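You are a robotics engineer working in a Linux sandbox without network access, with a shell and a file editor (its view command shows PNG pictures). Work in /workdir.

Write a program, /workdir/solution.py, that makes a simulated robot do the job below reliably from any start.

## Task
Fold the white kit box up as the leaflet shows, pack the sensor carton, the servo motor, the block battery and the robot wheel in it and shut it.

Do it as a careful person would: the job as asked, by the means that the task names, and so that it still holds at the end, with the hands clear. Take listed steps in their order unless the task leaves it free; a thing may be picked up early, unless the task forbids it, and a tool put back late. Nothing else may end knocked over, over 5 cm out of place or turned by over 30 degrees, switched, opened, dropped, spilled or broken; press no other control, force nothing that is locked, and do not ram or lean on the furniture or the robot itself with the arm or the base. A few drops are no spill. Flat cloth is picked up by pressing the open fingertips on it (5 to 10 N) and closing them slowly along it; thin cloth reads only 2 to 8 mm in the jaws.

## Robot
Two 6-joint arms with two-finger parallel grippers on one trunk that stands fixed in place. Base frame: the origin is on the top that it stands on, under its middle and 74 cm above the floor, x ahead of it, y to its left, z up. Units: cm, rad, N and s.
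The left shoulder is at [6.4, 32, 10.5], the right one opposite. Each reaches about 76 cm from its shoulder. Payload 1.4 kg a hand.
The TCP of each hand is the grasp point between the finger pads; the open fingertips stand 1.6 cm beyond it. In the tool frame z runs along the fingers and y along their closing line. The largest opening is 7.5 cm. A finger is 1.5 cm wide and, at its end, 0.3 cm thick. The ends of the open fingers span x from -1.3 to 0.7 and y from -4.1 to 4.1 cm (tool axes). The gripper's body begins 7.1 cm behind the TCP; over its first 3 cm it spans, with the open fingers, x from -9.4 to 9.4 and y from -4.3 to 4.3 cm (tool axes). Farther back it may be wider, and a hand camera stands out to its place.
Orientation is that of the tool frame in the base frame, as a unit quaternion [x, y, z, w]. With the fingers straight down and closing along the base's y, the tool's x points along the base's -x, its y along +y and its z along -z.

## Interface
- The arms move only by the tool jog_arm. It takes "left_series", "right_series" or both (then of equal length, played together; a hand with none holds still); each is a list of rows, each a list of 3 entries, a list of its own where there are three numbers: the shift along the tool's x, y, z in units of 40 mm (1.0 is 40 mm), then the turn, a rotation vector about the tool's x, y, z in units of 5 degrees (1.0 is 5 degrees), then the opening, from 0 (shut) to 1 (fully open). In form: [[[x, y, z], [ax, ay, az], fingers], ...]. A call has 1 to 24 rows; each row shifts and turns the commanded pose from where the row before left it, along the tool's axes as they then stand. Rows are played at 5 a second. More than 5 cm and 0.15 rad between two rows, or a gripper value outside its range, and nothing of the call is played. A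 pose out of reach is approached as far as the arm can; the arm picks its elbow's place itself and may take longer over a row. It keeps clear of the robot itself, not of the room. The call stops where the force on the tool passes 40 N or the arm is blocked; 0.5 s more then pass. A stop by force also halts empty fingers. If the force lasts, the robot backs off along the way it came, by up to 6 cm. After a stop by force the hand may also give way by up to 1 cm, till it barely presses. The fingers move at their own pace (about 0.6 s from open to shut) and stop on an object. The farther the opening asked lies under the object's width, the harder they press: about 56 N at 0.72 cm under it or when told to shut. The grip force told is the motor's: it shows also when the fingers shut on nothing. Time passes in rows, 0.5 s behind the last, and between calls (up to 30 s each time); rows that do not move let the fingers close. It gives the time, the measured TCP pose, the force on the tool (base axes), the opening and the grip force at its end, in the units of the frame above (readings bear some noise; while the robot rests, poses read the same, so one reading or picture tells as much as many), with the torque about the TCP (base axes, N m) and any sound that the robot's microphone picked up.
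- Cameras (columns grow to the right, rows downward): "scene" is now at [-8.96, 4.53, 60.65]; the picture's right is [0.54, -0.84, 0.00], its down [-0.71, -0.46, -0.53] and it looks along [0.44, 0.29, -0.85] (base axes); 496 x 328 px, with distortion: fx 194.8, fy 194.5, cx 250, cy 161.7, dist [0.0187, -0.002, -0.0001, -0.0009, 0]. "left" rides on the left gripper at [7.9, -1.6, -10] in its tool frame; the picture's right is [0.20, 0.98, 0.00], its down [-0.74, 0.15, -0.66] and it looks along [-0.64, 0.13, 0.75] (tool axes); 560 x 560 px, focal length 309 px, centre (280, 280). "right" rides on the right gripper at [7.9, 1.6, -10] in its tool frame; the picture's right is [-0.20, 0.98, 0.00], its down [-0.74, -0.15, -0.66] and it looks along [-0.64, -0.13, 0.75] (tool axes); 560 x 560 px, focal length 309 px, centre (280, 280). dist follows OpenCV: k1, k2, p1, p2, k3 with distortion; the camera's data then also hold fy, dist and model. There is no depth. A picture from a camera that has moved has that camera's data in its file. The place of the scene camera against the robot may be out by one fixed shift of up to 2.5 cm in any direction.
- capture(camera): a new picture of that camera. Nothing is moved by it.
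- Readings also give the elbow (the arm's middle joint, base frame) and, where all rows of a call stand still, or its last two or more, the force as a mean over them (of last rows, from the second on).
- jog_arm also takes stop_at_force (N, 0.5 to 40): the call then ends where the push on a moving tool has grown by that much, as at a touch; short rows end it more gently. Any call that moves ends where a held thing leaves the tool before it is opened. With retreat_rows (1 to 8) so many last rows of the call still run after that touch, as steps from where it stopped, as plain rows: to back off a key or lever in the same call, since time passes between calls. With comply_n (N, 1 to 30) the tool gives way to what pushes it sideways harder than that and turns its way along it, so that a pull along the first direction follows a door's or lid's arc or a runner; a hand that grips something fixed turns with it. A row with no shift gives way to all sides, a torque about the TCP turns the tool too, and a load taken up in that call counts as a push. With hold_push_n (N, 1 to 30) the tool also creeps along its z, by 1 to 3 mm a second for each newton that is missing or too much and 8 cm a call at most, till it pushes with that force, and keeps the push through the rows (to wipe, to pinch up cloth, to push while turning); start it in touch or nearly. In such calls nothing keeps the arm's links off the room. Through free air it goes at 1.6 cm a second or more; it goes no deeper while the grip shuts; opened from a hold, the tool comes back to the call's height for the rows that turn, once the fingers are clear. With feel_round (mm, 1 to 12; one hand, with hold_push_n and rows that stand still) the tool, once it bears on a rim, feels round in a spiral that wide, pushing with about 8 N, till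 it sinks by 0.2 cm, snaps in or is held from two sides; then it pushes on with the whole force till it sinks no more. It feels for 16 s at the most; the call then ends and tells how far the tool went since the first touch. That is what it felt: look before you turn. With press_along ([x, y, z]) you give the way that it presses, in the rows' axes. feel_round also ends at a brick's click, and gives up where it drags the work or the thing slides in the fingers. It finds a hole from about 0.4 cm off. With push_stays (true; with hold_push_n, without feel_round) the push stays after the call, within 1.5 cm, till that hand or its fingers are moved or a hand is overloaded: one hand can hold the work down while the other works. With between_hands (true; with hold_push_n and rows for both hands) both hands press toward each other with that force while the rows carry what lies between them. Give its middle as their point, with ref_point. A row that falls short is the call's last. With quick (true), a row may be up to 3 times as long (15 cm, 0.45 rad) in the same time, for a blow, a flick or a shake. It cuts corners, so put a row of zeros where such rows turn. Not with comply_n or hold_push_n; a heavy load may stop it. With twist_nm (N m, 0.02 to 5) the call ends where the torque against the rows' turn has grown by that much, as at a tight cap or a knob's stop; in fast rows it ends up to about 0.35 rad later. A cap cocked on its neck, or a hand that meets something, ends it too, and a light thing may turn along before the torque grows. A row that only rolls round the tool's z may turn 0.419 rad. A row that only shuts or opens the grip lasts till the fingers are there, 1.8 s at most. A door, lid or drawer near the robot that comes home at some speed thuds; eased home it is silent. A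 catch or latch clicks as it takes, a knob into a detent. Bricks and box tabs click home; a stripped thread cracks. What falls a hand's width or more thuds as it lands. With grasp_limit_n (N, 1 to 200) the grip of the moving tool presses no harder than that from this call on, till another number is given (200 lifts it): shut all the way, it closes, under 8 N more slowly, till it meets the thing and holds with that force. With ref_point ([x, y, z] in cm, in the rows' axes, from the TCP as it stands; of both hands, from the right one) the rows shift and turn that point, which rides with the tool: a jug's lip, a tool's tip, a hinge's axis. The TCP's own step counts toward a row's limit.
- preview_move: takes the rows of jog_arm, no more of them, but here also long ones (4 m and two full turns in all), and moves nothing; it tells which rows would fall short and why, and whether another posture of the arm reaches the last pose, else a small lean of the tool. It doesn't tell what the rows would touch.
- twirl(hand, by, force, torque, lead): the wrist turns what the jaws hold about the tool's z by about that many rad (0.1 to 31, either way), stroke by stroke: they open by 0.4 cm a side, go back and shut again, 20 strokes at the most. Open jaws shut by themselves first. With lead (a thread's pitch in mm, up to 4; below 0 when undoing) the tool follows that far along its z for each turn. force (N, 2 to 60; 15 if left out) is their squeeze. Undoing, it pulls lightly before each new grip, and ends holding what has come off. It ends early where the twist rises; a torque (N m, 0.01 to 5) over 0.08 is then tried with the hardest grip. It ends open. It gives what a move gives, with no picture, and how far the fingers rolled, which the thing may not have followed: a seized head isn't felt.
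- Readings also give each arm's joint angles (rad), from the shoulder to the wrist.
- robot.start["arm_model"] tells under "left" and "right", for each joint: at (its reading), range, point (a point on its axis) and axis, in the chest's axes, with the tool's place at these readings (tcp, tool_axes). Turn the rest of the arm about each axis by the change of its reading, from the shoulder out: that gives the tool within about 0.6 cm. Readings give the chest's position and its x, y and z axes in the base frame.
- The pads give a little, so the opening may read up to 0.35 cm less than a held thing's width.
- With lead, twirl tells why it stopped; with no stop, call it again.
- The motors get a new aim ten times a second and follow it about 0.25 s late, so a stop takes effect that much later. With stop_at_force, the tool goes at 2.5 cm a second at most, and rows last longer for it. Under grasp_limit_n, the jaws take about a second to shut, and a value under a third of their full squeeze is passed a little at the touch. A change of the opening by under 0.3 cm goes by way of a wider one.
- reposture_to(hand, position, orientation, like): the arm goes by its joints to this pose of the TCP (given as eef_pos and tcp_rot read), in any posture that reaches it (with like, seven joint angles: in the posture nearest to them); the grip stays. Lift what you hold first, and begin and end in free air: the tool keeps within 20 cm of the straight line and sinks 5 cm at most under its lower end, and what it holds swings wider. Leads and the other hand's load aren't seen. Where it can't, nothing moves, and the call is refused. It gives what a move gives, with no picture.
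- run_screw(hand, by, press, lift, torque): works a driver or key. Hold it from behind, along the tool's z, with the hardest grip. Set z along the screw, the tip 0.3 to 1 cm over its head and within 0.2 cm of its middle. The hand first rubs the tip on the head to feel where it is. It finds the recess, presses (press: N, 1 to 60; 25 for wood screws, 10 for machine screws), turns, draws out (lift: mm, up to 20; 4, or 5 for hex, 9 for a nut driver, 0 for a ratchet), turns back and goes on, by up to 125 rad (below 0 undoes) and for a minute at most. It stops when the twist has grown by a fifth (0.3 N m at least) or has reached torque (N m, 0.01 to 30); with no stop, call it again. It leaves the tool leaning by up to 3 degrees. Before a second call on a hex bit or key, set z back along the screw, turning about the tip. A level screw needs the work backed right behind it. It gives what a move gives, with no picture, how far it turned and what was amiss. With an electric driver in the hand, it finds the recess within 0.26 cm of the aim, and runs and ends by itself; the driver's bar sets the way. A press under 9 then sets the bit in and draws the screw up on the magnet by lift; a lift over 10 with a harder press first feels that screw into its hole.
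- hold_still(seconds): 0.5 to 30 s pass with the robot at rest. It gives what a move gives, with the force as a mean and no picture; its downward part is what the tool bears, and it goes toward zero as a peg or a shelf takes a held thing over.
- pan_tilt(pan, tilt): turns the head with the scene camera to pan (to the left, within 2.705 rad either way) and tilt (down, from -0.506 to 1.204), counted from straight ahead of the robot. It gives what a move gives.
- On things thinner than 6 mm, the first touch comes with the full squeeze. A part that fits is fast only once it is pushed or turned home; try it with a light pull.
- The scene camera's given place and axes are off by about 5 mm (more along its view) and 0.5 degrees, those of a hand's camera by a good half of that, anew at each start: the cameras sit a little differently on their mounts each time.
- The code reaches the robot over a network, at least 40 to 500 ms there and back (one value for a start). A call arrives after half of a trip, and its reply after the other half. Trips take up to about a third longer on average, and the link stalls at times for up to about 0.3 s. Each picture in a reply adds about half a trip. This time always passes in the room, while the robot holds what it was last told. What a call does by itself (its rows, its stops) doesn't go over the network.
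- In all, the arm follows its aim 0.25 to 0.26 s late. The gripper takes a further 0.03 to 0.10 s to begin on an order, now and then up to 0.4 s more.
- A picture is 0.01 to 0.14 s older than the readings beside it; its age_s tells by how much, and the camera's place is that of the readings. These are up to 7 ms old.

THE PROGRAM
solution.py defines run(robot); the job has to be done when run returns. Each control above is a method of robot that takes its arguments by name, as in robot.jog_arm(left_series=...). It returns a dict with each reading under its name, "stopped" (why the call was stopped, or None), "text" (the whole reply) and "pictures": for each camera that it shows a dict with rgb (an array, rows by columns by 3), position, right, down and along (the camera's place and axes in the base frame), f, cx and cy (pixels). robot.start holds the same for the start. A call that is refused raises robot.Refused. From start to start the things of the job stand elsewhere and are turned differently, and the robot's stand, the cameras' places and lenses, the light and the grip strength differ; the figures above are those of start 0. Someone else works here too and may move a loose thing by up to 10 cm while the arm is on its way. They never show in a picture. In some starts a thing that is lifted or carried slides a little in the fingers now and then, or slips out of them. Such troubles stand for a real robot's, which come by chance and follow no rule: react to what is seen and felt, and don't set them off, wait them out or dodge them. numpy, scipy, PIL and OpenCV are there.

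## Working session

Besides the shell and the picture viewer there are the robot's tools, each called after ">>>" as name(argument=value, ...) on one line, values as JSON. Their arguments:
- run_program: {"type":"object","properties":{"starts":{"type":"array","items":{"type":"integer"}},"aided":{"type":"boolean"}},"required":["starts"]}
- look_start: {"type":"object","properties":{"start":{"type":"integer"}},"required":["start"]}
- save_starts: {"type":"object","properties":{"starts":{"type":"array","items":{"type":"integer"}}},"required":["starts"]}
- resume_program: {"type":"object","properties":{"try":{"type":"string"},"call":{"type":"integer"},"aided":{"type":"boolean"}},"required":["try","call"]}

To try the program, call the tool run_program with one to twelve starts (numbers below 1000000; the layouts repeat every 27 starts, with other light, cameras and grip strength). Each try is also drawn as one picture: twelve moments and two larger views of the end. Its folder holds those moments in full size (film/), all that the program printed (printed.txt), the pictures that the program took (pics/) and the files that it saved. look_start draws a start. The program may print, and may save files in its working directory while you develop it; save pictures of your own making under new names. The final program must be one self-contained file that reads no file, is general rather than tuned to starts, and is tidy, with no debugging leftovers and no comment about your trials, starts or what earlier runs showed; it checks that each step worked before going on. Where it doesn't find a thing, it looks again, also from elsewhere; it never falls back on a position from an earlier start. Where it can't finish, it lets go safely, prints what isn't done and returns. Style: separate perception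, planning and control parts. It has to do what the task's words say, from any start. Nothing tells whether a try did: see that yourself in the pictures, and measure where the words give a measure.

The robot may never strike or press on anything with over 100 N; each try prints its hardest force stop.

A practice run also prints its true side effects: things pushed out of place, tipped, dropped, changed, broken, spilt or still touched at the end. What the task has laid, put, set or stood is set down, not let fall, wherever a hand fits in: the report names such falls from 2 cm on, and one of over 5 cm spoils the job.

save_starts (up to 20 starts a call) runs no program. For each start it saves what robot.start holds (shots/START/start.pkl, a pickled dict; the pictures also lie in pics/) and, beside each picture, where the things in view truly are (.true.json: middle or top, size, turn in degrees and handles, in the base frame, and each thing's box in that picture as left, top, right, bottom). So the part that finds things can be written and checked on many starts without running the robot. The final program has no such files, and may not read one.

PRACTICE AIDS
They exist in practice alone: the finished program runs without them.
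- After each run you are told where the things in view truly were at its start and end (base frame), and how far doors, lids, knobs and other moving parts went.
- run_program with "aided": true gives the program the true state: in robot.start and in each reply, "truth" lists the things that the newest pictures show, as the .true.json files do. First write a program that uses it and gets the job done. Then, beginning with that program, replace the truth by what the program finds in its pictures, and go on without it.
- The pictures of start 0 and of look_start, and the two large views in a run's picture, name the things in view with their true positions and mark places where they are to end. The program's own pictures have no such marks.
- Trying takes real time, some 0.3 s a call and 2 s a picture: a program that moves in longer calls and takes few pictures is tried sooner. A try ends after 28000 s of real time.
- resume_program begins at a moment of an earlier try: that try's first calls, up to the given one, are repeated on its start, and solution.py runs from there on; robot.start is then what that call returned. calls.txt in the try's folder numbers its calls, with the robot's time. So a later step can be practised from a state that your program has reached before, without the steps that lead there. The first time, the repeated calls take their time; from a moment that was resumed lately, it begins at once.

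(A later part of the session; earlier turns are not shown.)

```bash
cd /workdir; python3 - <<'E'
import sys; sys.path.insert(0,'/workdir/tools')
from ed import *
f='src/b_track.py'
sub(f,"        if fit.support < 0.6:\n","        if fit.support < 0.6 or fit.x[:6] @ np.linalg.solve(prior[:6, :6], fit.x[:6]) > 60:\n")
f='src/b_zscene.py'
sub(f,'''def find_tray(views, edges):
    """The tray's pose and how clearly it shows."""
    images = [cv2.GaussianBlur(3 * coloured(view, 'tray').astype(np.float32), (0, 0), 1.0) for view in views]
    return match_outline(views, images, *outline(block(TRAY_SIZE)[[1, 3, 7, 5]], 2.5), poses_on(edges, (-30, 80), (-95, 95), np.arange(0, 90, 10), 5))
''','''def find_tray(views, edges, near=None):
    """The tray's pose and how clearly it shows."""
    images = [cv2.GaussianBlur(3 * coloured(view, 'tray').astype(np.float32), (0, 0), 1.0) for view in views]
    x, y = ((-30, 80), (-95, 95)) if near is None else near[:2, None] + [-14, 15]
    return match_outline(views, images, *outline(block(TRAY_SIZE)[[1, 3, 7, 5]], 2.5), poses_on(edges, x, y, np.arange(0, 90, 10), 5))
''')
sub(f,"def block(",'''def set_at(points, pose):
    return points @ turn(Z, pose[2]).T + pose * [1, 1, 0]


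def block(''')
sub(f,"LEAFLET @ turn(Z, pose[2]).T + pose * [1, 1, 0], clarity","set_at(LEAFLET, pose), clarity")
cut(f,"def spot_part(","def fit_part",'''def spot_part(views, name, edges):
    """Roughly where a part's colour shows on the table, or None."""
    grid, layers = ground_grid((-30, 80), (-95, 95), 0.5), []
    for view in views:
        layers.append(look_up(view, filled(coloured(view, name), 3).astype(np.float32), grid + 2 * Z))
    share = np.nansum(layers, 0) / np.maximum(np.isfinite(layers).sum(0), 1) * ((grid[..., :2] @ edges[:, :2].T + edges[:, 2]).min(-1) > 2)
    share = cv2.GaussianBlur(share, (0, 0), 2.5) - 1.2 * cv2.GaussianBlur(share, (0, 0), 9)
    return grid.reshape(-1, 3)[share.argmax()] + TRAY_FLOOR * Z if share.max() > 0.15 else None


''')
sub(f,"def spot_part(",'''def filled(mask, gap):
    mask = cv2.morphologyEx(mask.astype(np.uint8), cv2.MORPH_CLOSE, np.ones((gap, gap)))
    return cv2.drawContours(mask, cv2.findContours(mask, cv2.RETR_EXTERNAL, cv2.CHAIN_APPROX_SIMPLE)[0], -1, 1, -1)


def spot_part(''')
cut(f,"    colour = cv2.morphologyEx(coloured","    def overlap",'''    colour = cv2.morphologyEx(coloured(view, name).astype(np.uint8), cv2.MORPH_OPEN, np.ones((3, 3)))
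    around = view.project(near + block((9, 9, 2)))
    low, high = np.clip([around.min(0), around.max(0)], 0, view.size).astype(int)
    crop = np.s_[low[1]:high[1], low[0]:high[0]]
    if not colour[crop].any():
        return near, 0.0, 0.0
    labels = cv2.connectedComponents(filled(colour[crop], 7))[1]
    seen, shown = labels == np.bincount(labels.ravel())[1:].argmax() + 1, view.hidden[crop] == 0

''')
sub(f,"drawn = np.zeros_like(seen)","drawn = np.zeros(seen.shape, np.uint8)")
sub(f,"""        ends = [np.nanmean(np.r_[look_up(view, log_colours(view, 1.0).max(2), place + np.array([(u, -0.5, 1.7), (u, 0.5, 1.7)]) @ axes.T), 4]) for u in (1.6, -2.8)]
        if ends[1] < ends[0]:""","""        cap, foot = nearest(log_colours(view, 1.5).max(2), view.project(place + np.array([(1.6, 0, 1.7), (-2.8, 0, 1.7)]) @ axes.T))
        if foot < cap:""")

f='src/c_plan.py'
sub(f,"""    def table_margin(self""",'''    def furnish(self, edges, kinds):
        """Takes in the table's edges and what lies beyond each."""
        self.table_edges, self.walls = edges, [edge - 0.5 * Z for edge, kind in zip(edges, kinds) if kind == 'wall']
        for (a, b, c), kind in zip(edges, kinds):
            if kind == 'bench':
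                self.solids['bench', a, b] = Solid(block((80, 300, 12), (-c - 44, 0)) @ turn(Z, np.arctan2(b, a)).T)

    def table_margin(self''')

f='src/c_shapes.py'
sub(f,"hold_clears, slack, dwell, sequel, retry_cost = tuple(PANELS), 0.0, 0, None, 0.1","hold_clears, slack, dwell, sequel, retry_cost, crosswise = tuple(PANELS), 0.0, 0, None, 0.1, False")
sub(f,"""        return sum(angles[hinge] for hinge in FRONT_PARTS) < 9 if name == 'inner wall' else angles[name] < 11""",
"""        return sum(angles[hinge] for hinge in FRONT_PARTS) < 9 if name == 'inner wall' else angles[name] < 11 and free_to_bend(angles, name)""")
sub(f,"""        return angles[name] < (70 if name in WALLS else (96 if name == 'flap' else 90) - 2 * max(tries - 2, 0))""",
"""        upright = 70 if name in WALLS else (96 if name == 'flap' else 90) - 2 * max(tries - 2, 0)
        return angles[name] < upright and free_to_bend(angles, name)""")
sub(f,"class EdgeLift(Task):",'''def free_to_bend(angles, name):
    """Whether no later fold stands in the way of bending a panel far over."""
    return all(angles[ear, name[1]] < 40 for ear in ('front ear', 'back ear')) if name in WALLS else angles['back wall'] + angles['lid'] < 9


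class EdgeLift(Task):''')
sub(f,"        return angles[name] < 68\n","        return angles[name] < (60 if tries else 68) and angles['front wall' if name in FRONT_EARS else 'back wall'] < 25\n")
sub(f,"hold_on, hold_force, least_worth = ('bottom',), 22, -0.2","hold_on, hold_force, least_worth, crosswise = ('bottom',), 22, -0.7, True")
sub(f,"        return min(angles[hinge] for hinge in FRONT_PARTS) < 65","        return angles['front wall'] < 75 or angles['wall top'] + angles['inner wall'] < 150")
sub(f,"hold_on, dwell = ('bottom',), 6","hold_on, dwell, crosswise = ('bottom',), 6, True")
sub(f,"        return abs(angles[name] - 90) > (13 if tries else 5)","        return abs(angles[name] - 90) > (13 + 2 * tries if tries else 5) and angles['front wall'] < 65")
sub(f,"        self.round = self.size[0] == self.size[1]\n",'''        self.round = self.size[0] == self.size[1]

    def seen_at(self, place, yaw):
        """The same part at a new place, and by how much it has turned; a half turn makes no difference."""
        before = np.arctan2(self.axes[1, 0], self.axes[0, 0])
        turned = 0 if self.round else (yaw - before + np.pi / 2) % np.pi - np.pi / 2
        return Part(self.name, place, before + turned), abs(turned)

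    def packed(self, origin, heading):
        """Whether it lies in the box, clear of where the wings and the flap go."""
        rim = self.place + 2.4 * np.array([level(a) for a in range(0, 360, 30)]) if self.round else self.corners()
        u, v, _ = ((rim - origin) @ heading).T
        return -6.6 < u.min() and u.max() < 5.2 and abs(v).max() < 7.3
''')
sub(f,"return self.place + (self.size * list(itertools.product((-0.5, 0.5), (-0.5, 0.5), (0, 1)))) @ self.axes.T","return self.place + block(self.size) @ self.axes.T")
cut(f,"def agenda(",None,'''LAST_STAGE = ('lid',), (LidShut,)


def agenda(angles, stages, first, tries):
    """The tasks that are left of these stages, beginning with the panel `first`."""
    for names, kinds in stages:
        for name, kind in itertools.product(sorted(names, key=lambda name: name != first), kinds):
            if kind.due(angles, name, tries[kinds, name]):
                task = kind(angles, name)
                angles = task.after
                yield task
''')

f='src/c_zplanner.py'
sub(f,"        self.forgive()\n\n    def forgive","        self.lenience = 0.0\n        self.forgive()\n\n    def forgive")
sub(f,"if worth < task.least_worth:","if worth < task.least_worth - self.lenience:")
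sub(f,'''    def viewpoint(self, hand, hinges, now, other):
        """A posture, not far from the present one, from which the box and these hinges show well."""''','''    def calibration_postures(self, hand, other, count=5):
        """Low postures with the box in view that tell the most about an arm's errors."""
        estimate = self.estimate
        q = self.rng.uniform([-1.4, -0.6, 0.9, -0.3, 0.6, -1.9], [1.5, 1.0, 2.5, 1.45, 2.5, 1.9], (120000, 6))
        p, R = forward(hand, q)
        eyes = p + R @ CAMERA_PLACE[hand]
        x, y, z = np.einsum('nij,ni->jn', R @ CAMERA_AXES[hand], estimate.origin - eyes)
        in_view = (abs(x) < 0.3 * z) & (abs(y + 0.4 * z) < 0.2 * z) & (np.linalg.norm(estimate.origin - eyes, axis=1) < 32)
        ok = np.flatnonzero(in_view & (abs(p[:, 2] - 10) < 4) & (R[:, 2, 2] < -0.6) & (abs(p[:, 0] - 23) < 15))[:400]
        ok = ok[self.room.clearance(hand, q[ok], FULL_OPENING, other, []) > 2.9][:150]
        observations = [estimate.observation(hand, q[i], eyes[i]) for i in ok]
        at_tips = np.vstack([np.zeros(39)] + [estimate.observation(hand, q[i], p[i])[:3] for i in ok])
        P, noise, chosen = estimate.covariance, 2 * np.diag(estimate.PICTURE_SPREAD ** 2), []
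        for _ in range(min(count, len(ok))):
            after = [P - P @ H.T @ np.linalg.solve(H @ P @ H.T + noise, H @ P) for H in observations]
            best = np.argmin(np.tensordot(after, at_tips.T @ at_tips))
            P = after[best]
            chosen.append(q[ok[best]])
        return sorted(chosen, key=lambda q: q[5])

    def overlook(self, hand, place, now, other, elsewhere=False):
        """A posture from which the hand's camera looks steeply down on this place, or None."""
        q, p, R = self.outlooks(hand, place, (23, 30), other)
        steepness = unit(p + R @ CAMERA_PLACE[hand] - place)[:, 2]
        effort = np.linalg.norm(q - now, axis=1)
        return q[(effort / 10 - 3 * steepness + 3 * elsewhere * (effort < 0.8)).argmin()] if len(q) else None

    def viewpoint(self, hand, hinges, now, other, elsewhere=False):
        """A posture, not far from the present one, from which the box and these hinges show well."""''')
sub(f,"        for i in np.argsort(effort)[:120:4]:","        for i in np.argsort(effort + 9 * elsewhere * (effort < 0.7))[:320 if elsewhere else 120:4]:")
sub(f,"            view.hide_balls(*other)\n","            hide_robot(view, [other])\n")
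sub(f,"- 2 * facing[:, 0] + self.cost / 60\n","- 2 * facing[:, 0] + self.cost / 60\n        cost -= 2 * tasks[0].crosswise * np.minimum(abs(np.sin(self.poses[:, 2])), 0.85)\n")

f='src/d_control.py'
sub(f,"            self.reading = self.robot.jog_arm(**options)\n","""            try:
                self.reading = self.robot.jog_arm(**options)
            except self.robot.Refused as refusal:
                self.goal.update({hand: self.joints(hand) for hand in part})
                raise Blocked(str(refusal)) from refusal
""")

f='src/e_job.py'
cut(f,"class Failed(","    # --- moving ---",'''class Failed(Exception):
    pass


class Changed(Exception):
    """A look has shown that things are not as a plan took them to be."""


class Job:
    MOST_TIME = 4000

    def __init__(self, robot):
        self.robot, self.estimate = robot, Estimate()
        self.arms, self.room = Arms(robot, self.estimate), Room(self.estimate)
        self.planner = Planner(self.estimate, self.room)
        self.holding, self.parts, self.packed, self.tray = {}, {}, set(), None
        self.lifts, self.tries = collections.Counter(), collections.Counter()
        self.task = self.choice = None

    @property
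    def angles(self):
        return self.estimate.angles

    def note(self, tag, hand=None):
        pass

    # --- looking with the head ---

    def head_views(self, pans, tilt=1.0):
        views = []
        for pan in np.clip(pans, -2.7, 2.7):
            self.robot.pan_tilt(pan=float(pan), tilt=tilt)
            views.append(View(self.robot.capture(camera='scene')['pictures']['scene']))
            hide_robot(views[-1], [self.balls(hand) for hand in HANDS])
        return views

    def views_of(self, place, offsets=(-0.5, 0.5)):
        return self.head_views(np.arctan2(place[1], place[0] + 16) + np.array(offsets))

    def scan_room(self):
        """Finds the table, the walls, the blank, the leaflet and the tray; where one does not show, again with the arms drawn in."""
        views = self.head_views(np.linspace(2.4, -2.4, 7))
        edges = table_edges(views)
        self.room.furnish(edges, [beyond(edge, edges, views) for edge in edges])
        for tilt in (1.1, 0.9, None):
            (box, box_shows), (tray, tray_shows) = find_box(views, self.angles, edges), find_tray(views, edges)
            self.estimate.place_box(box, 1.0, 0.03)
            self.place_tray(tray)
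            for view in views:
                view.hide(set_at(np.vstack([panel.outline for panel in PANELS.values()]) @ np.eye(2, 3), box))
            leaflet, leaflet_shows = find_leaflet(views, edges)
            if leaflet_shows > 0.3:
                self.room.solids['leaflet'] = Solid(leaflet + unit(leaflet - leaflet.mean(0)))
            self.note('room %s box %s %.2f tray %s %.2f leaflet %s %.2f' % (edges[:, 2].round(), box * [1, 1, 57.3], box_shows, tray[:2], tray_shows, leaflet.mean(0)[:2], leaflet_shows))
            if box_shows > 0.5 and tray_shows > 0.4:
                return
            if tilt:
                self.park_both()
                views = self.head_views(np.linspace(-2, 2, 6), tilt)
        raise Failed('the flat box or the tray is nowhere to be seen')

    def place_tray(self, pose):
        self.tray, self.room.solids['tray'] = pose, Solid(set_at(block(TRAY_SIZE + [1, 1, 1.2]), pose))

    def check_tray(self, views):
        pose, shows = find_tray(views, self.room.table_edges, self.tray)
        if shows > 0.5:
            self.place_tray(pose)

    def refind_box(self):
        """Seeks the box with the head camera; where it does not show clearly, again with the arms drawn in."""
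        for least in (0.6, 0.3):
            pose, shows = find_box(self.views_of(self.estimate.origin), self.angles, self.room.table_edges, self.estimate.x[36:])
            self.note('refind %s %.2f' % (pose * [1, 1, 57.3], shows))
            if shows > least:
                self.planner.forgive()
                return self.estimate.place_box(pose, 1.0, 0.05)
            self.park_both()

    # --- looking with the hands ---

    def balls(self, hand):
        return arm_balls(hand, self.arms.joints(hand), self.arms.width(hand))

    def hand_view(self, hand):
        view, (p, R) = View(self.robot.capture(camera=hand)['pictures'][hand]), self.arms.pose(hand)
        view.stated = copy.copy(view)
        self.estimate.correct(view, hand, self.arms.joints(hand))
        hide_own_hand(view, p, R, self.arms.width(hand))
        hide_robot(view, [self.balls(OTHER[hand])])
        if hand in self.arms.carrying:
            view.hide(p + block((5.5, self.arms.width(hand), 2.4)) @ R.T)
        return view

    def look(self, hand):
        """Fits the box in a new picture: True if it matches, False if not, None if too little of it is in view."""
        self.view, q = self.hand_view(hand), self.arms.joints(hand)
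        seen = self.estimate.fit_box(self.view, hand, q)
        if seen is False:
            self.estimate.box_may_have_moved(1.8, 0.1)
            seen = self.estimate.fit_box(self.view, hand, q)
        return seen

    def confirm(self, hand, hinges=()):
        """Makes sure, just before a hand goes to the card, that the box and these hinges are as planned."""
        pose, angle = self.estimate.x[36:].copy(), sum(self.angles[name] for name in hinges)
        if self.look(hand) is False:
            raise Changed('the box is not where it was')
        if Moves.apart(pose, self.estimate.x[36:]) > 2.5 or abs(sum(self.angles[name] for name in hinges) - angle) > 9:
            raise Changed('the box has moved')

    def survey(self, hand, hinges=()):
        """Looks at the box from where its place and these hinges show best, and from elsewhere till they are sure."""
        sure = {name: 7.5 if name == 'inner wall' else 4 for name in hinges if name != 'wall top'}
        matches = 0
        for tried in range(5):
            if tried == 3 and OTHER[hand] not in self.arms.carrying:
                self.park_both()
                hand = OTHER[hand]
            q = self.planner.viewpoint(hand, hinges, self.arms.goal[hand], self.balls(OTHER[hand]), tried > 0)
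            if q is not None:
                with contextlib.suppress(Blocked):
                    self.go_to(hand, q, 0.0)
            seen = self.look(hand)
            matches += bool(seen)
            if seen and (matches > 1 or all(self.estimate.angle_spread[name] < limit for name, limit in sure.items())):
                return
            if not seen and tried and not matches:
                self.refind_box()
        if not matches:
            raise Failed('the box does not show as it should')

    def calibrate(self, hand):
        """Learns an arm's errors from views of the flat box, and its camera's seat from where the open fingers show."""
        greys = []
        for q in self.planner.calibration_postures(hand, self.balls(OTHER[hand])):
            with contextlib.suppress(Blocked):
                self.go_to(hand, q, FULL_OPENING)
                if self.look(hand) is False:
                    self.refind_box()
                    self.go_to(hand, q, FULL_OPENING)
                    self.look(hand)
                greys.append(self.view.rgb.mean(2))
                stated = self.view.stated, *self.arms.read_pose(hand)
        error = camera_seat_error(np.percentile(greys, 70, axis=0).astype(np.float32), *stated) if greys else None
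        if error is not None:
            self.estimate.camera_seat[hand] = error
        self.park(hand)

    def overlook(self, place, elsewhere=False):
        """A view from above of this place with the nearer hand's camera, or with the other's; None if neither gets there."""
        for hand in sorted(HANDS, key=lambda hand: -SIDE[hand] * place[1]):
            self.park(OTHER[hand])
            q = self.planner.overlook(hand, place * [1, 1, 0], self.arms.goal[hand], self.balls(OTHER[hand]), elsewhere)
            if q is not None:
                with contextlib.suppress(Blocked):
                    self.go_to(hand, q, 0.0)
                    return self.hand_view(hand)
        return None

    def see_part(self, view, name):
        """The place and the yaw of a part in a hand's view, or None."""
        near = spot_part([view], name, self.room.table_edges)
        if near is not None:
            place, yaw, overlap = fit_part(view, name, near)
            self.note('see %s %s %.0f %.2f' % (name, place[:2], np.degrees(yaw), overlap))
            if overlap > 0.5:
                return place, yaw
        return None

    def find_parts(self, names, places):
        """Looks for these parts at these places, then all over the table, and then at these places from elsewhere."""
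        def look_at(place, elsewhere=False):
            view = self.overlook(place, elsewhere) if place is not None and missing else None
            for name in list(missing) if view else ():
                if found := self.see_part(view, name):
                    self.parts[name] = Part(name, *found)
                    missing.remove(name)

        missing = list(names)
        for place in places:
            look_at(place)
        if missing:
            self.park_both()
            views = self.head_views((-1.6, -0.8, 0, 0.8, 1.6))
            self.check_tray(views)
            for name in list(missing):
                look_at(spot_part(views, name, self.room.table_edges))
        for place in places * 2:
            look_at(place, True)
        return missing

''')
sub(f,"    def hold(self, hand, stop):",'''    def park_both(self):
        for hand in sorted(HANDS, key=lambda hand: hand in self.holding):
            with contextlib.suppress(Blocked):
                self.park(hand)
        for hand in HANDS:
            self.park(hand)

    def hold(self, hand, stop):''')
sub(f,"""            self.glide(hand, way_into(stop)[1:])
            self.planner.bad_holds.pop()
""","""            self.planner.bad_holds.pop()
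            self.confirm(hand)
            self.planner.bad_holds.append((hand, stop.place))
            self.glide(hand, way_into(stop)[1:])
            self.planner.bad_holds.pop()
""")
sub(f,"""        self.fly(hand, approach[0])
        self.look(hand)
        self.glide(hand, approach)
        self.arms.settle(hand)
        self.note('ready', hand)""","""        self.fly(hand, approach[0])
        self.confirm(hand, [name for name in task.outcome if name not in WALLS or name == task.name])
        self.glide(hand, approach)
        self.arms.settle(hand)
        self.note('ready', hand)""")
sub(f,"            raise Failed('the hands do not reach it')","            raise Changed('the hands do not reach it')")
sub(f,"""        if self.planner.worth_at(tasks[:1]):
            return
        moves, best""","""        if self.planner.worth_at(tasks[:1]):
            return
        self.check_tray(self.views_of(self.tray, (0,)))
        moves, best, tried""")
sub(f,"Moves(self.estimate, self.room), (0, None)","Moves(self.estimate, self.room), (0, None), 0")
sub(f,"            merit = len(worths) + min(worths, default=0) / 2","            merit = len(worths) + max(min(worths, default=0), -1.5) / 2")
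sub(f,"""            raise Failed('there is no place on the table where the hands reach it')
""","""            self.planner.lenience += 0.7
            return
""")
cut(f,"    def attempt(self",None,'''    def attempt(self, action, *arguments):
        """Does an action; where an arm is stopped on the way or things have changed, it frees the hands and looks at the box anew."""
        if self.arms.reading['time'] > self.MOST_TIME:
            raise Failed('it takes too long')
        self.task, self.choice = None, (0, 'left', None)
        try:
            action(*arguments)
        except (Blocked, Changed) as trouble:
            self.note('BLOCKED ' + str(trouble)[:80])
            doubtful = self.task.outcome if self.task else {}
            if isinstance(trouble, Blocked):
                if self.task:
                    self.planner.distrust(self.task, *self.choice[1:], 0.8)
                for name in doubtful:
                    self.estimate.expect(name, self.angles[name], 12)
                self.withdraw()
            with contextlib.suppress(Blocked):
                self.put_back()
                self.survey(self.choice[1], doubtful)

    def fold_up(self, stages):
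        """Does what is left of these stages, always the earliest first, moving the box where the hands do not reach."""
        moves, last = 0, None
        while due := [(i, name) for i, (names, kinds) in enumerate(stages) for name in names
                      if any(kind.due(self.angles, name, self.tries[kinds, name]) for kind in kinds)]:
            stage, name = due[0]
            plans = [list(itertools.islice(agenda(self.angles, stages[stage:], name, self.tries), 4)) for i, name in due if i == stage]
            tasks = next((plan for plan in plans if self.planner.worth_at(plan[:1])), None)
            name, kinds = (tasks or plans[0])[0].name, stages[stage][1]
            self.tries[kinds, name] += bool(tasks)
            moves = 0 if tasks else moves + 1
            if self.tries[kinds, name] > 5 * len(kinds) + 2 or moves > 6:
                raise Failed(f'the {name if isinstance(name, str) else name[0]} ' + ('does not stay folded' if tasks else 'is out of reach'))
            self.note(f'== {type(tasks[0]).__name__ if tasks else "move"} {name}')
            if tasks:
                self.attempt(self.perform, tasks[0])
                if (kinds, name) != last:
                    self.planner.lenience, last = 0.0, (kinds, name)
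            else:
                self.attempt(self.make_room, plans[0])

    # --- packing ---

    def pack_all(self):
        """Packs the parts in their order, and looks into the box at the end to see that all lie right."""
        last_seen = dict.fromkeys(PARTS, self.tray)
        for _ in range(30):
            name = next((name for name in PARTS if name not in self.packed), None)
            if name is None and self.check_packed():
                return
            if name is not None:
                if name not in self.parts:
                    unknown = [other for other in PARTS if other not in self.parts and other not in self.packed]
                    self.attempt(self.find_parts, unknown, [last_seen[name]] + [self.estimate.origin] * (last_seen[name] is not self.tray))
                if name in self.parts:
                    last_seen[name] = self.parts[name].place
                    self.note('== pack ' + name)
                    self.attempt(self.pack, name)
        raise Failed('not all parts lie in the box')

    def check_packed(self):
        self.parts, self.packed = {}, set()
        self.attempt(self.find_parts, PARTS, [self.estimate.origin])
        self.packed = {name for name, part in self.parts.items() if part.packed(self.estimate.origin, self.estimate.heading)}
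        self.parts = {name: part for name, part in self.parts.items() if name not in self.packed}
        return len(self.packed) == len(PARTS)

    def pack(self, name):
        """Takes a part up and sets it down in the box, or first moves the box to where that can be done."""
        part = self.parts[name]
        if part.packed(self.estimate.origin, self.estimate.heading) and np.linalg.norm(self.on_table(part.slot) - part.place) < 1.2:
            return self.packed.add(self.parts.pop(name).name)
        others = [other for other in self.parts.values() if other is not part]
        tasks = [Pack(self.angles, part, hand, self.planner.grips(hand, part, others)) for hand in HANDS]
        (worth, choice), task = max(((self.planner.choose(task), task) for task in tasks), key=lambda pair: (pair[0][0], len(pair[1].options)))
        if not task.options:
            raise Failed(f'the {name} is out of reach')
        if choice is None:
            return self.make_room([task])
        hand, option = choice[:2]
        self.choice, self.task = (worth, hand, option), task
        self.let_go(hand)
        self.park(OTHER[hand])
        if self.take(hand, part, option):
            self.set_down(hand, task, option)
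            self.packed.add(name)

    def on_table(self, spot):
        return self.estimate.origin + self.estimate.heading @ [*spot, CARD]

    def take(self, hand, part, option):
        """Takes a part up, unless a last look shows that it lies otherwise than planned."""
        self.fly(hand, from_above(self.at_part(part, option), 9))
        found = self.see_part(self.hand_view(hand), part.name)
        del self.parts[part.name]
        if found is None:
            return False
        moved, (part, turned) = np.linalg.norm(found[0] - part.place), part.seen_at(*found)
        if moved > 2.5 or turned > 0.25:
            self.parts[part.name] = part
            return False
        grip = self.at_part(part, option)
        self.glide(hand, [from_above(grip, 5), grip.shifted(2.2 * Z)])
        self.arms.settle(hand)
        self.glide(hand, [grip], 0.7)
        self.note('ready', hand)
        shut = grip.but(opening=part.across(option[0]) - 1.4)
        self.follow(hand, [shut] * 3, 25)
        self.note('taken', hand)
        if abs(self.arms.width(hand) + 0.2 - part.across(option[0])) > 0.65:
            raise Blocked(f'the {part.name} is not between the fingers')
        self.arms.carrying[hand] = part, option
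        self.glide(hand, [from_above(shut, Pack.HEIGHT)])
        return True

    def set_down(self, hand, task, option):
        (approach, down, leave), width = task.legs(*option), self.arms.width(hand)
        self.fly(hand, approach[0])
        self.confirm(hand)
        self.glide(hand, approach)
        self.arms.settle(hand)
        if self.arms.width(hand) < width - 0.7:
            self.arms.carrying.clear()
            raise Blocked(f'the {task.name} has slipped out')
        self.follow(hand, down)
        self.note('down', hand)
        self.arms.carrying.clear()
        self.follow(hand, leave[:-1] + between(*leave[-2:], 1.5), 200)

    def put_back(self):
        """Sets what a hand still carries down where it was taken."""
        for hand, (part, option) in list(self.arms.carrying.items()):
            free = self.at_part(part, option)
            shut = free.but(opening=self.arms.opening[hand])
            self.fly(hand, from_above(shut, Pack.HEIGHT))
            self.glide(hand, [shut.shifted(Z), shut], 1)
            self.arms.carrying.clear()
            self.follow(hand, [free] * 3 + between(free, from_above(free, 9), 1.5), 200)

    def at_part(self, part, option):
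        heading = self.estimate.heading
        return part.grip(*option[:2]).seen_from((part.place - self.estimate.origin) @ heading, heading.T @ part.axes)

    # --- the whole job ---

    def shut(self):
        """Shuts the lid, and sees that it stays shut with the hands clear."""
        while True:
            self.fold_up([STAGES[4], LAST_STAGE])
            self.park_both()
            self.arms.wait(10)
            self.estimate.expect('lid', self.angles['lid'], 6)
            self.survey(self.choice[1], ['lid'])
            if not LidShut.due(self.angles, 'lid', 0):
                return

    def prepare(self):
        self.scan_room()
        self.park_both()
        for hand in sorted(HANDS, key=lambda hand: -SIDE[hand] * self.estimate.origin[1]):
            self.calibrate(hand)

    def carry_out(self):
        steps = [('find the things', self.prepare), ('fold the box up', lambda: self.fold_up(STAGES)),
                 ('pack the parts', self.pack_all), ('shut the lid', self.shut)]
        try:
            while steps:
                steps[0][1]()
                del steps[0]
        except (Failed, Blocked) as trouble:
            print(f'Not done: {", ".join(name for name, _ in steps)} ({trouble}).')
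            self.withdraw()
        for clear in (self.put_back, self.park_both):
            with contextlib.suppress(Blocked):
                clear()
''')
open('src/f_run.py','w').write('''

def run(robot):
    Job(robot).carry_out()
''')
f='dev/harness.py'
cut(f,"        if 'solids' in self.mem: pass","    def mark(","""        if sim:
            self.room.walls = np.array([[0, -1, 55.]]); self.room.table_edges = np.array([[-1, 0, 47.]]); self.look('left'); self.tray = np.array([30., 70, 0]); self.check_tray = self.views_of = lambda *a: None
""")
sub(f,"CHEAT = True;","CHEAT = False; MOST_TIME = 2150;")
sub(f,"        if off or not ok: print('  look', hand[0], ok, f and (int(f['matched'].sum()), len(f['matched'])), off)","        if off or not ok: print('  look', hand[0], ok, f and '%.0f %.2f' % (f.weight, f.support), off)")
sub(f,"T = self.true_angles()\n        self.robot.states","T = self.true_angles(); self.fresh = {k for k, v in TRUE.items() if v in self.things()}\n        self.robot.states")
sub(f,"if abs(a - self.angles[k]) > 2.5)","if k in self.fresh and abs(a - self.angles[k]) > 3.5)")
sub(f,"        A = dict(self.true_angles()); out","        A = dict(self.true_angles()) or dict(self.angles); out")
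cut(f,"    def truth_fix","    STEP = 0","")
cut(f,"    def calibrate(","def run(","\n")
cut(f,"def _truth_part",None,"")
sub(f,"            if b != self.shown.get('box'): out += ' box %s %s t%s' % b; self.shown['box'] = b","            if b != self.shown.get('box'): out += ' box %s %s t%s' % b; self.shown['box'] = b\n        if tag in ('slid', 'end'): out += ' est %s' % (self.E.x[36:] * [1, 1, 57.3]).round(1)")
open('exp/all.py','w').write('''def main(d):
    import sys, traceback; sys.stdout=open('out.txt','w',1)
    try: d.carry_out()
    except Exception as e: print('STOP',repr(e)[:150],[(f.name,f.lineno) for f in traceback.extract_tb(e.__traceback__)][-5:])
    d.note('end')
''')
E
./mk.sh exp/all.py; python3 -m pyflakes solution.py 2>/dev/null | head; cat > /tmp/t3.py <<'E'
import sys; sys.path.insert(0,'/workdir/tools')
from scan import *
log,st=load('043_start5'); ed=np.array([[1,0,38.],[-1,0,40],[0,1,73],[0,-1,49]])
for i in (511,532,553,573,592):
    r=log[i][2]; E=estimate_at(st,i); rd=[x[2] for x in log[:i] if 'left_eef_pos' in x[2]][-1]; h=log[i][1]['camera']
    q=inverse(h,np.array(rd[h+'_eef_pos']),Rotation.from_quat(rd[h+'_tcp_rot']).as_matrix())[0]
    v=View(r['pictures'][h]); E.correct(v,h,q); hide_own_hand(v,*E.true_pose(h,q),rd[h+'_gripper_width']); T={t['name']:t for t in r['truth']}; o=str(i); t0=time.time()
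    for n in PARTS:
        p=spot_part([v],n,ed)
        if p is None: o+=' | -'; continue
        p,y,s=fit_part(v,n,p); o+=' | %.2f'%s
        if n in T: o+=' %s %.0f'%((p-T[n]['centre'])[:2].round(1),(np.degrees(y)-T[n]['yaw']+180)%360-180)
    print(o,'%.1fs'%(time.time()-t0))
E
python3 /tmp/t3.py; grep -h taken runs/043_start5/out.txt | cut -c1-70
```

```text
511 | 0.95 [-0.4  0.4] 2 | - | 0.69 [-1.9  0.1] -88 | 0.90 [-0.4  0. ] 100 1.3s
532 | - | 0.92 [-0.2  0.6] 1 | 0.65 [-0.3  0.2] -8 | 0.76 [-0.8  0.1] 98 1.4s
553 | - | - | 0.81 [-0.2  0.5] 3 | 0.88 [-0.7 -0. ] -146 0.9s
573 | - | - | - | 0.90 [-0.7  0.2] 32 0.8s
592 | 0.79 [0.1 0.3] -179 | 0.33 [ 0.1 -0.2] -12 | - | 0.16 [0.2 0.2] 133 1.3s
taken   t2558 [24.7 -1.   0.8] F[-1. -0. -3.] w5.26 
taken   t2591 [17.   2.7  0.8] F[-0. -1. -3.] w5.32 
taken   t2623 [21.3  9.8  0.9] F[-1. -0. -6.] w4.56 
taken   t2659 [28.5  7.2  0.9] F[-2. -0. -6.] w4.54 
```

```bash
cd /workdir; wc -l src/*.py dev/harness.py; cat mk.sh; cat exp/all.py; ls runs | tail -5
```

```text
   234 src/a_geometry.py
   458 src/b_track.py
   228 src/b_zscene.py
   201 src/c_plan.py
   538 src/c_shapes.py
   255 src/c_zplanner.py
   136 src/d_control.py
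   651 src/e_job.py
     4 src/f_run.py
    96 dev/harness.py
  2801 total
#!/bin/bash
cat src/[a-e]_*.py dev/harness.py "$@" > solution.py; python3 -m py_compile solution.py
def main(d):
    import sys, traceback; sys.stdout=open('out.txt','w',1)
    try: d.carry_out()
    except Exception as e: print('STOP',repr(e)[:150],[(f.name,f.lineno) for f in traceback.extract_tb(e.__traceback__)][-5:])
    d.note('end')
044_start40
044_start42
044_start46
044_start48
044_start52
```

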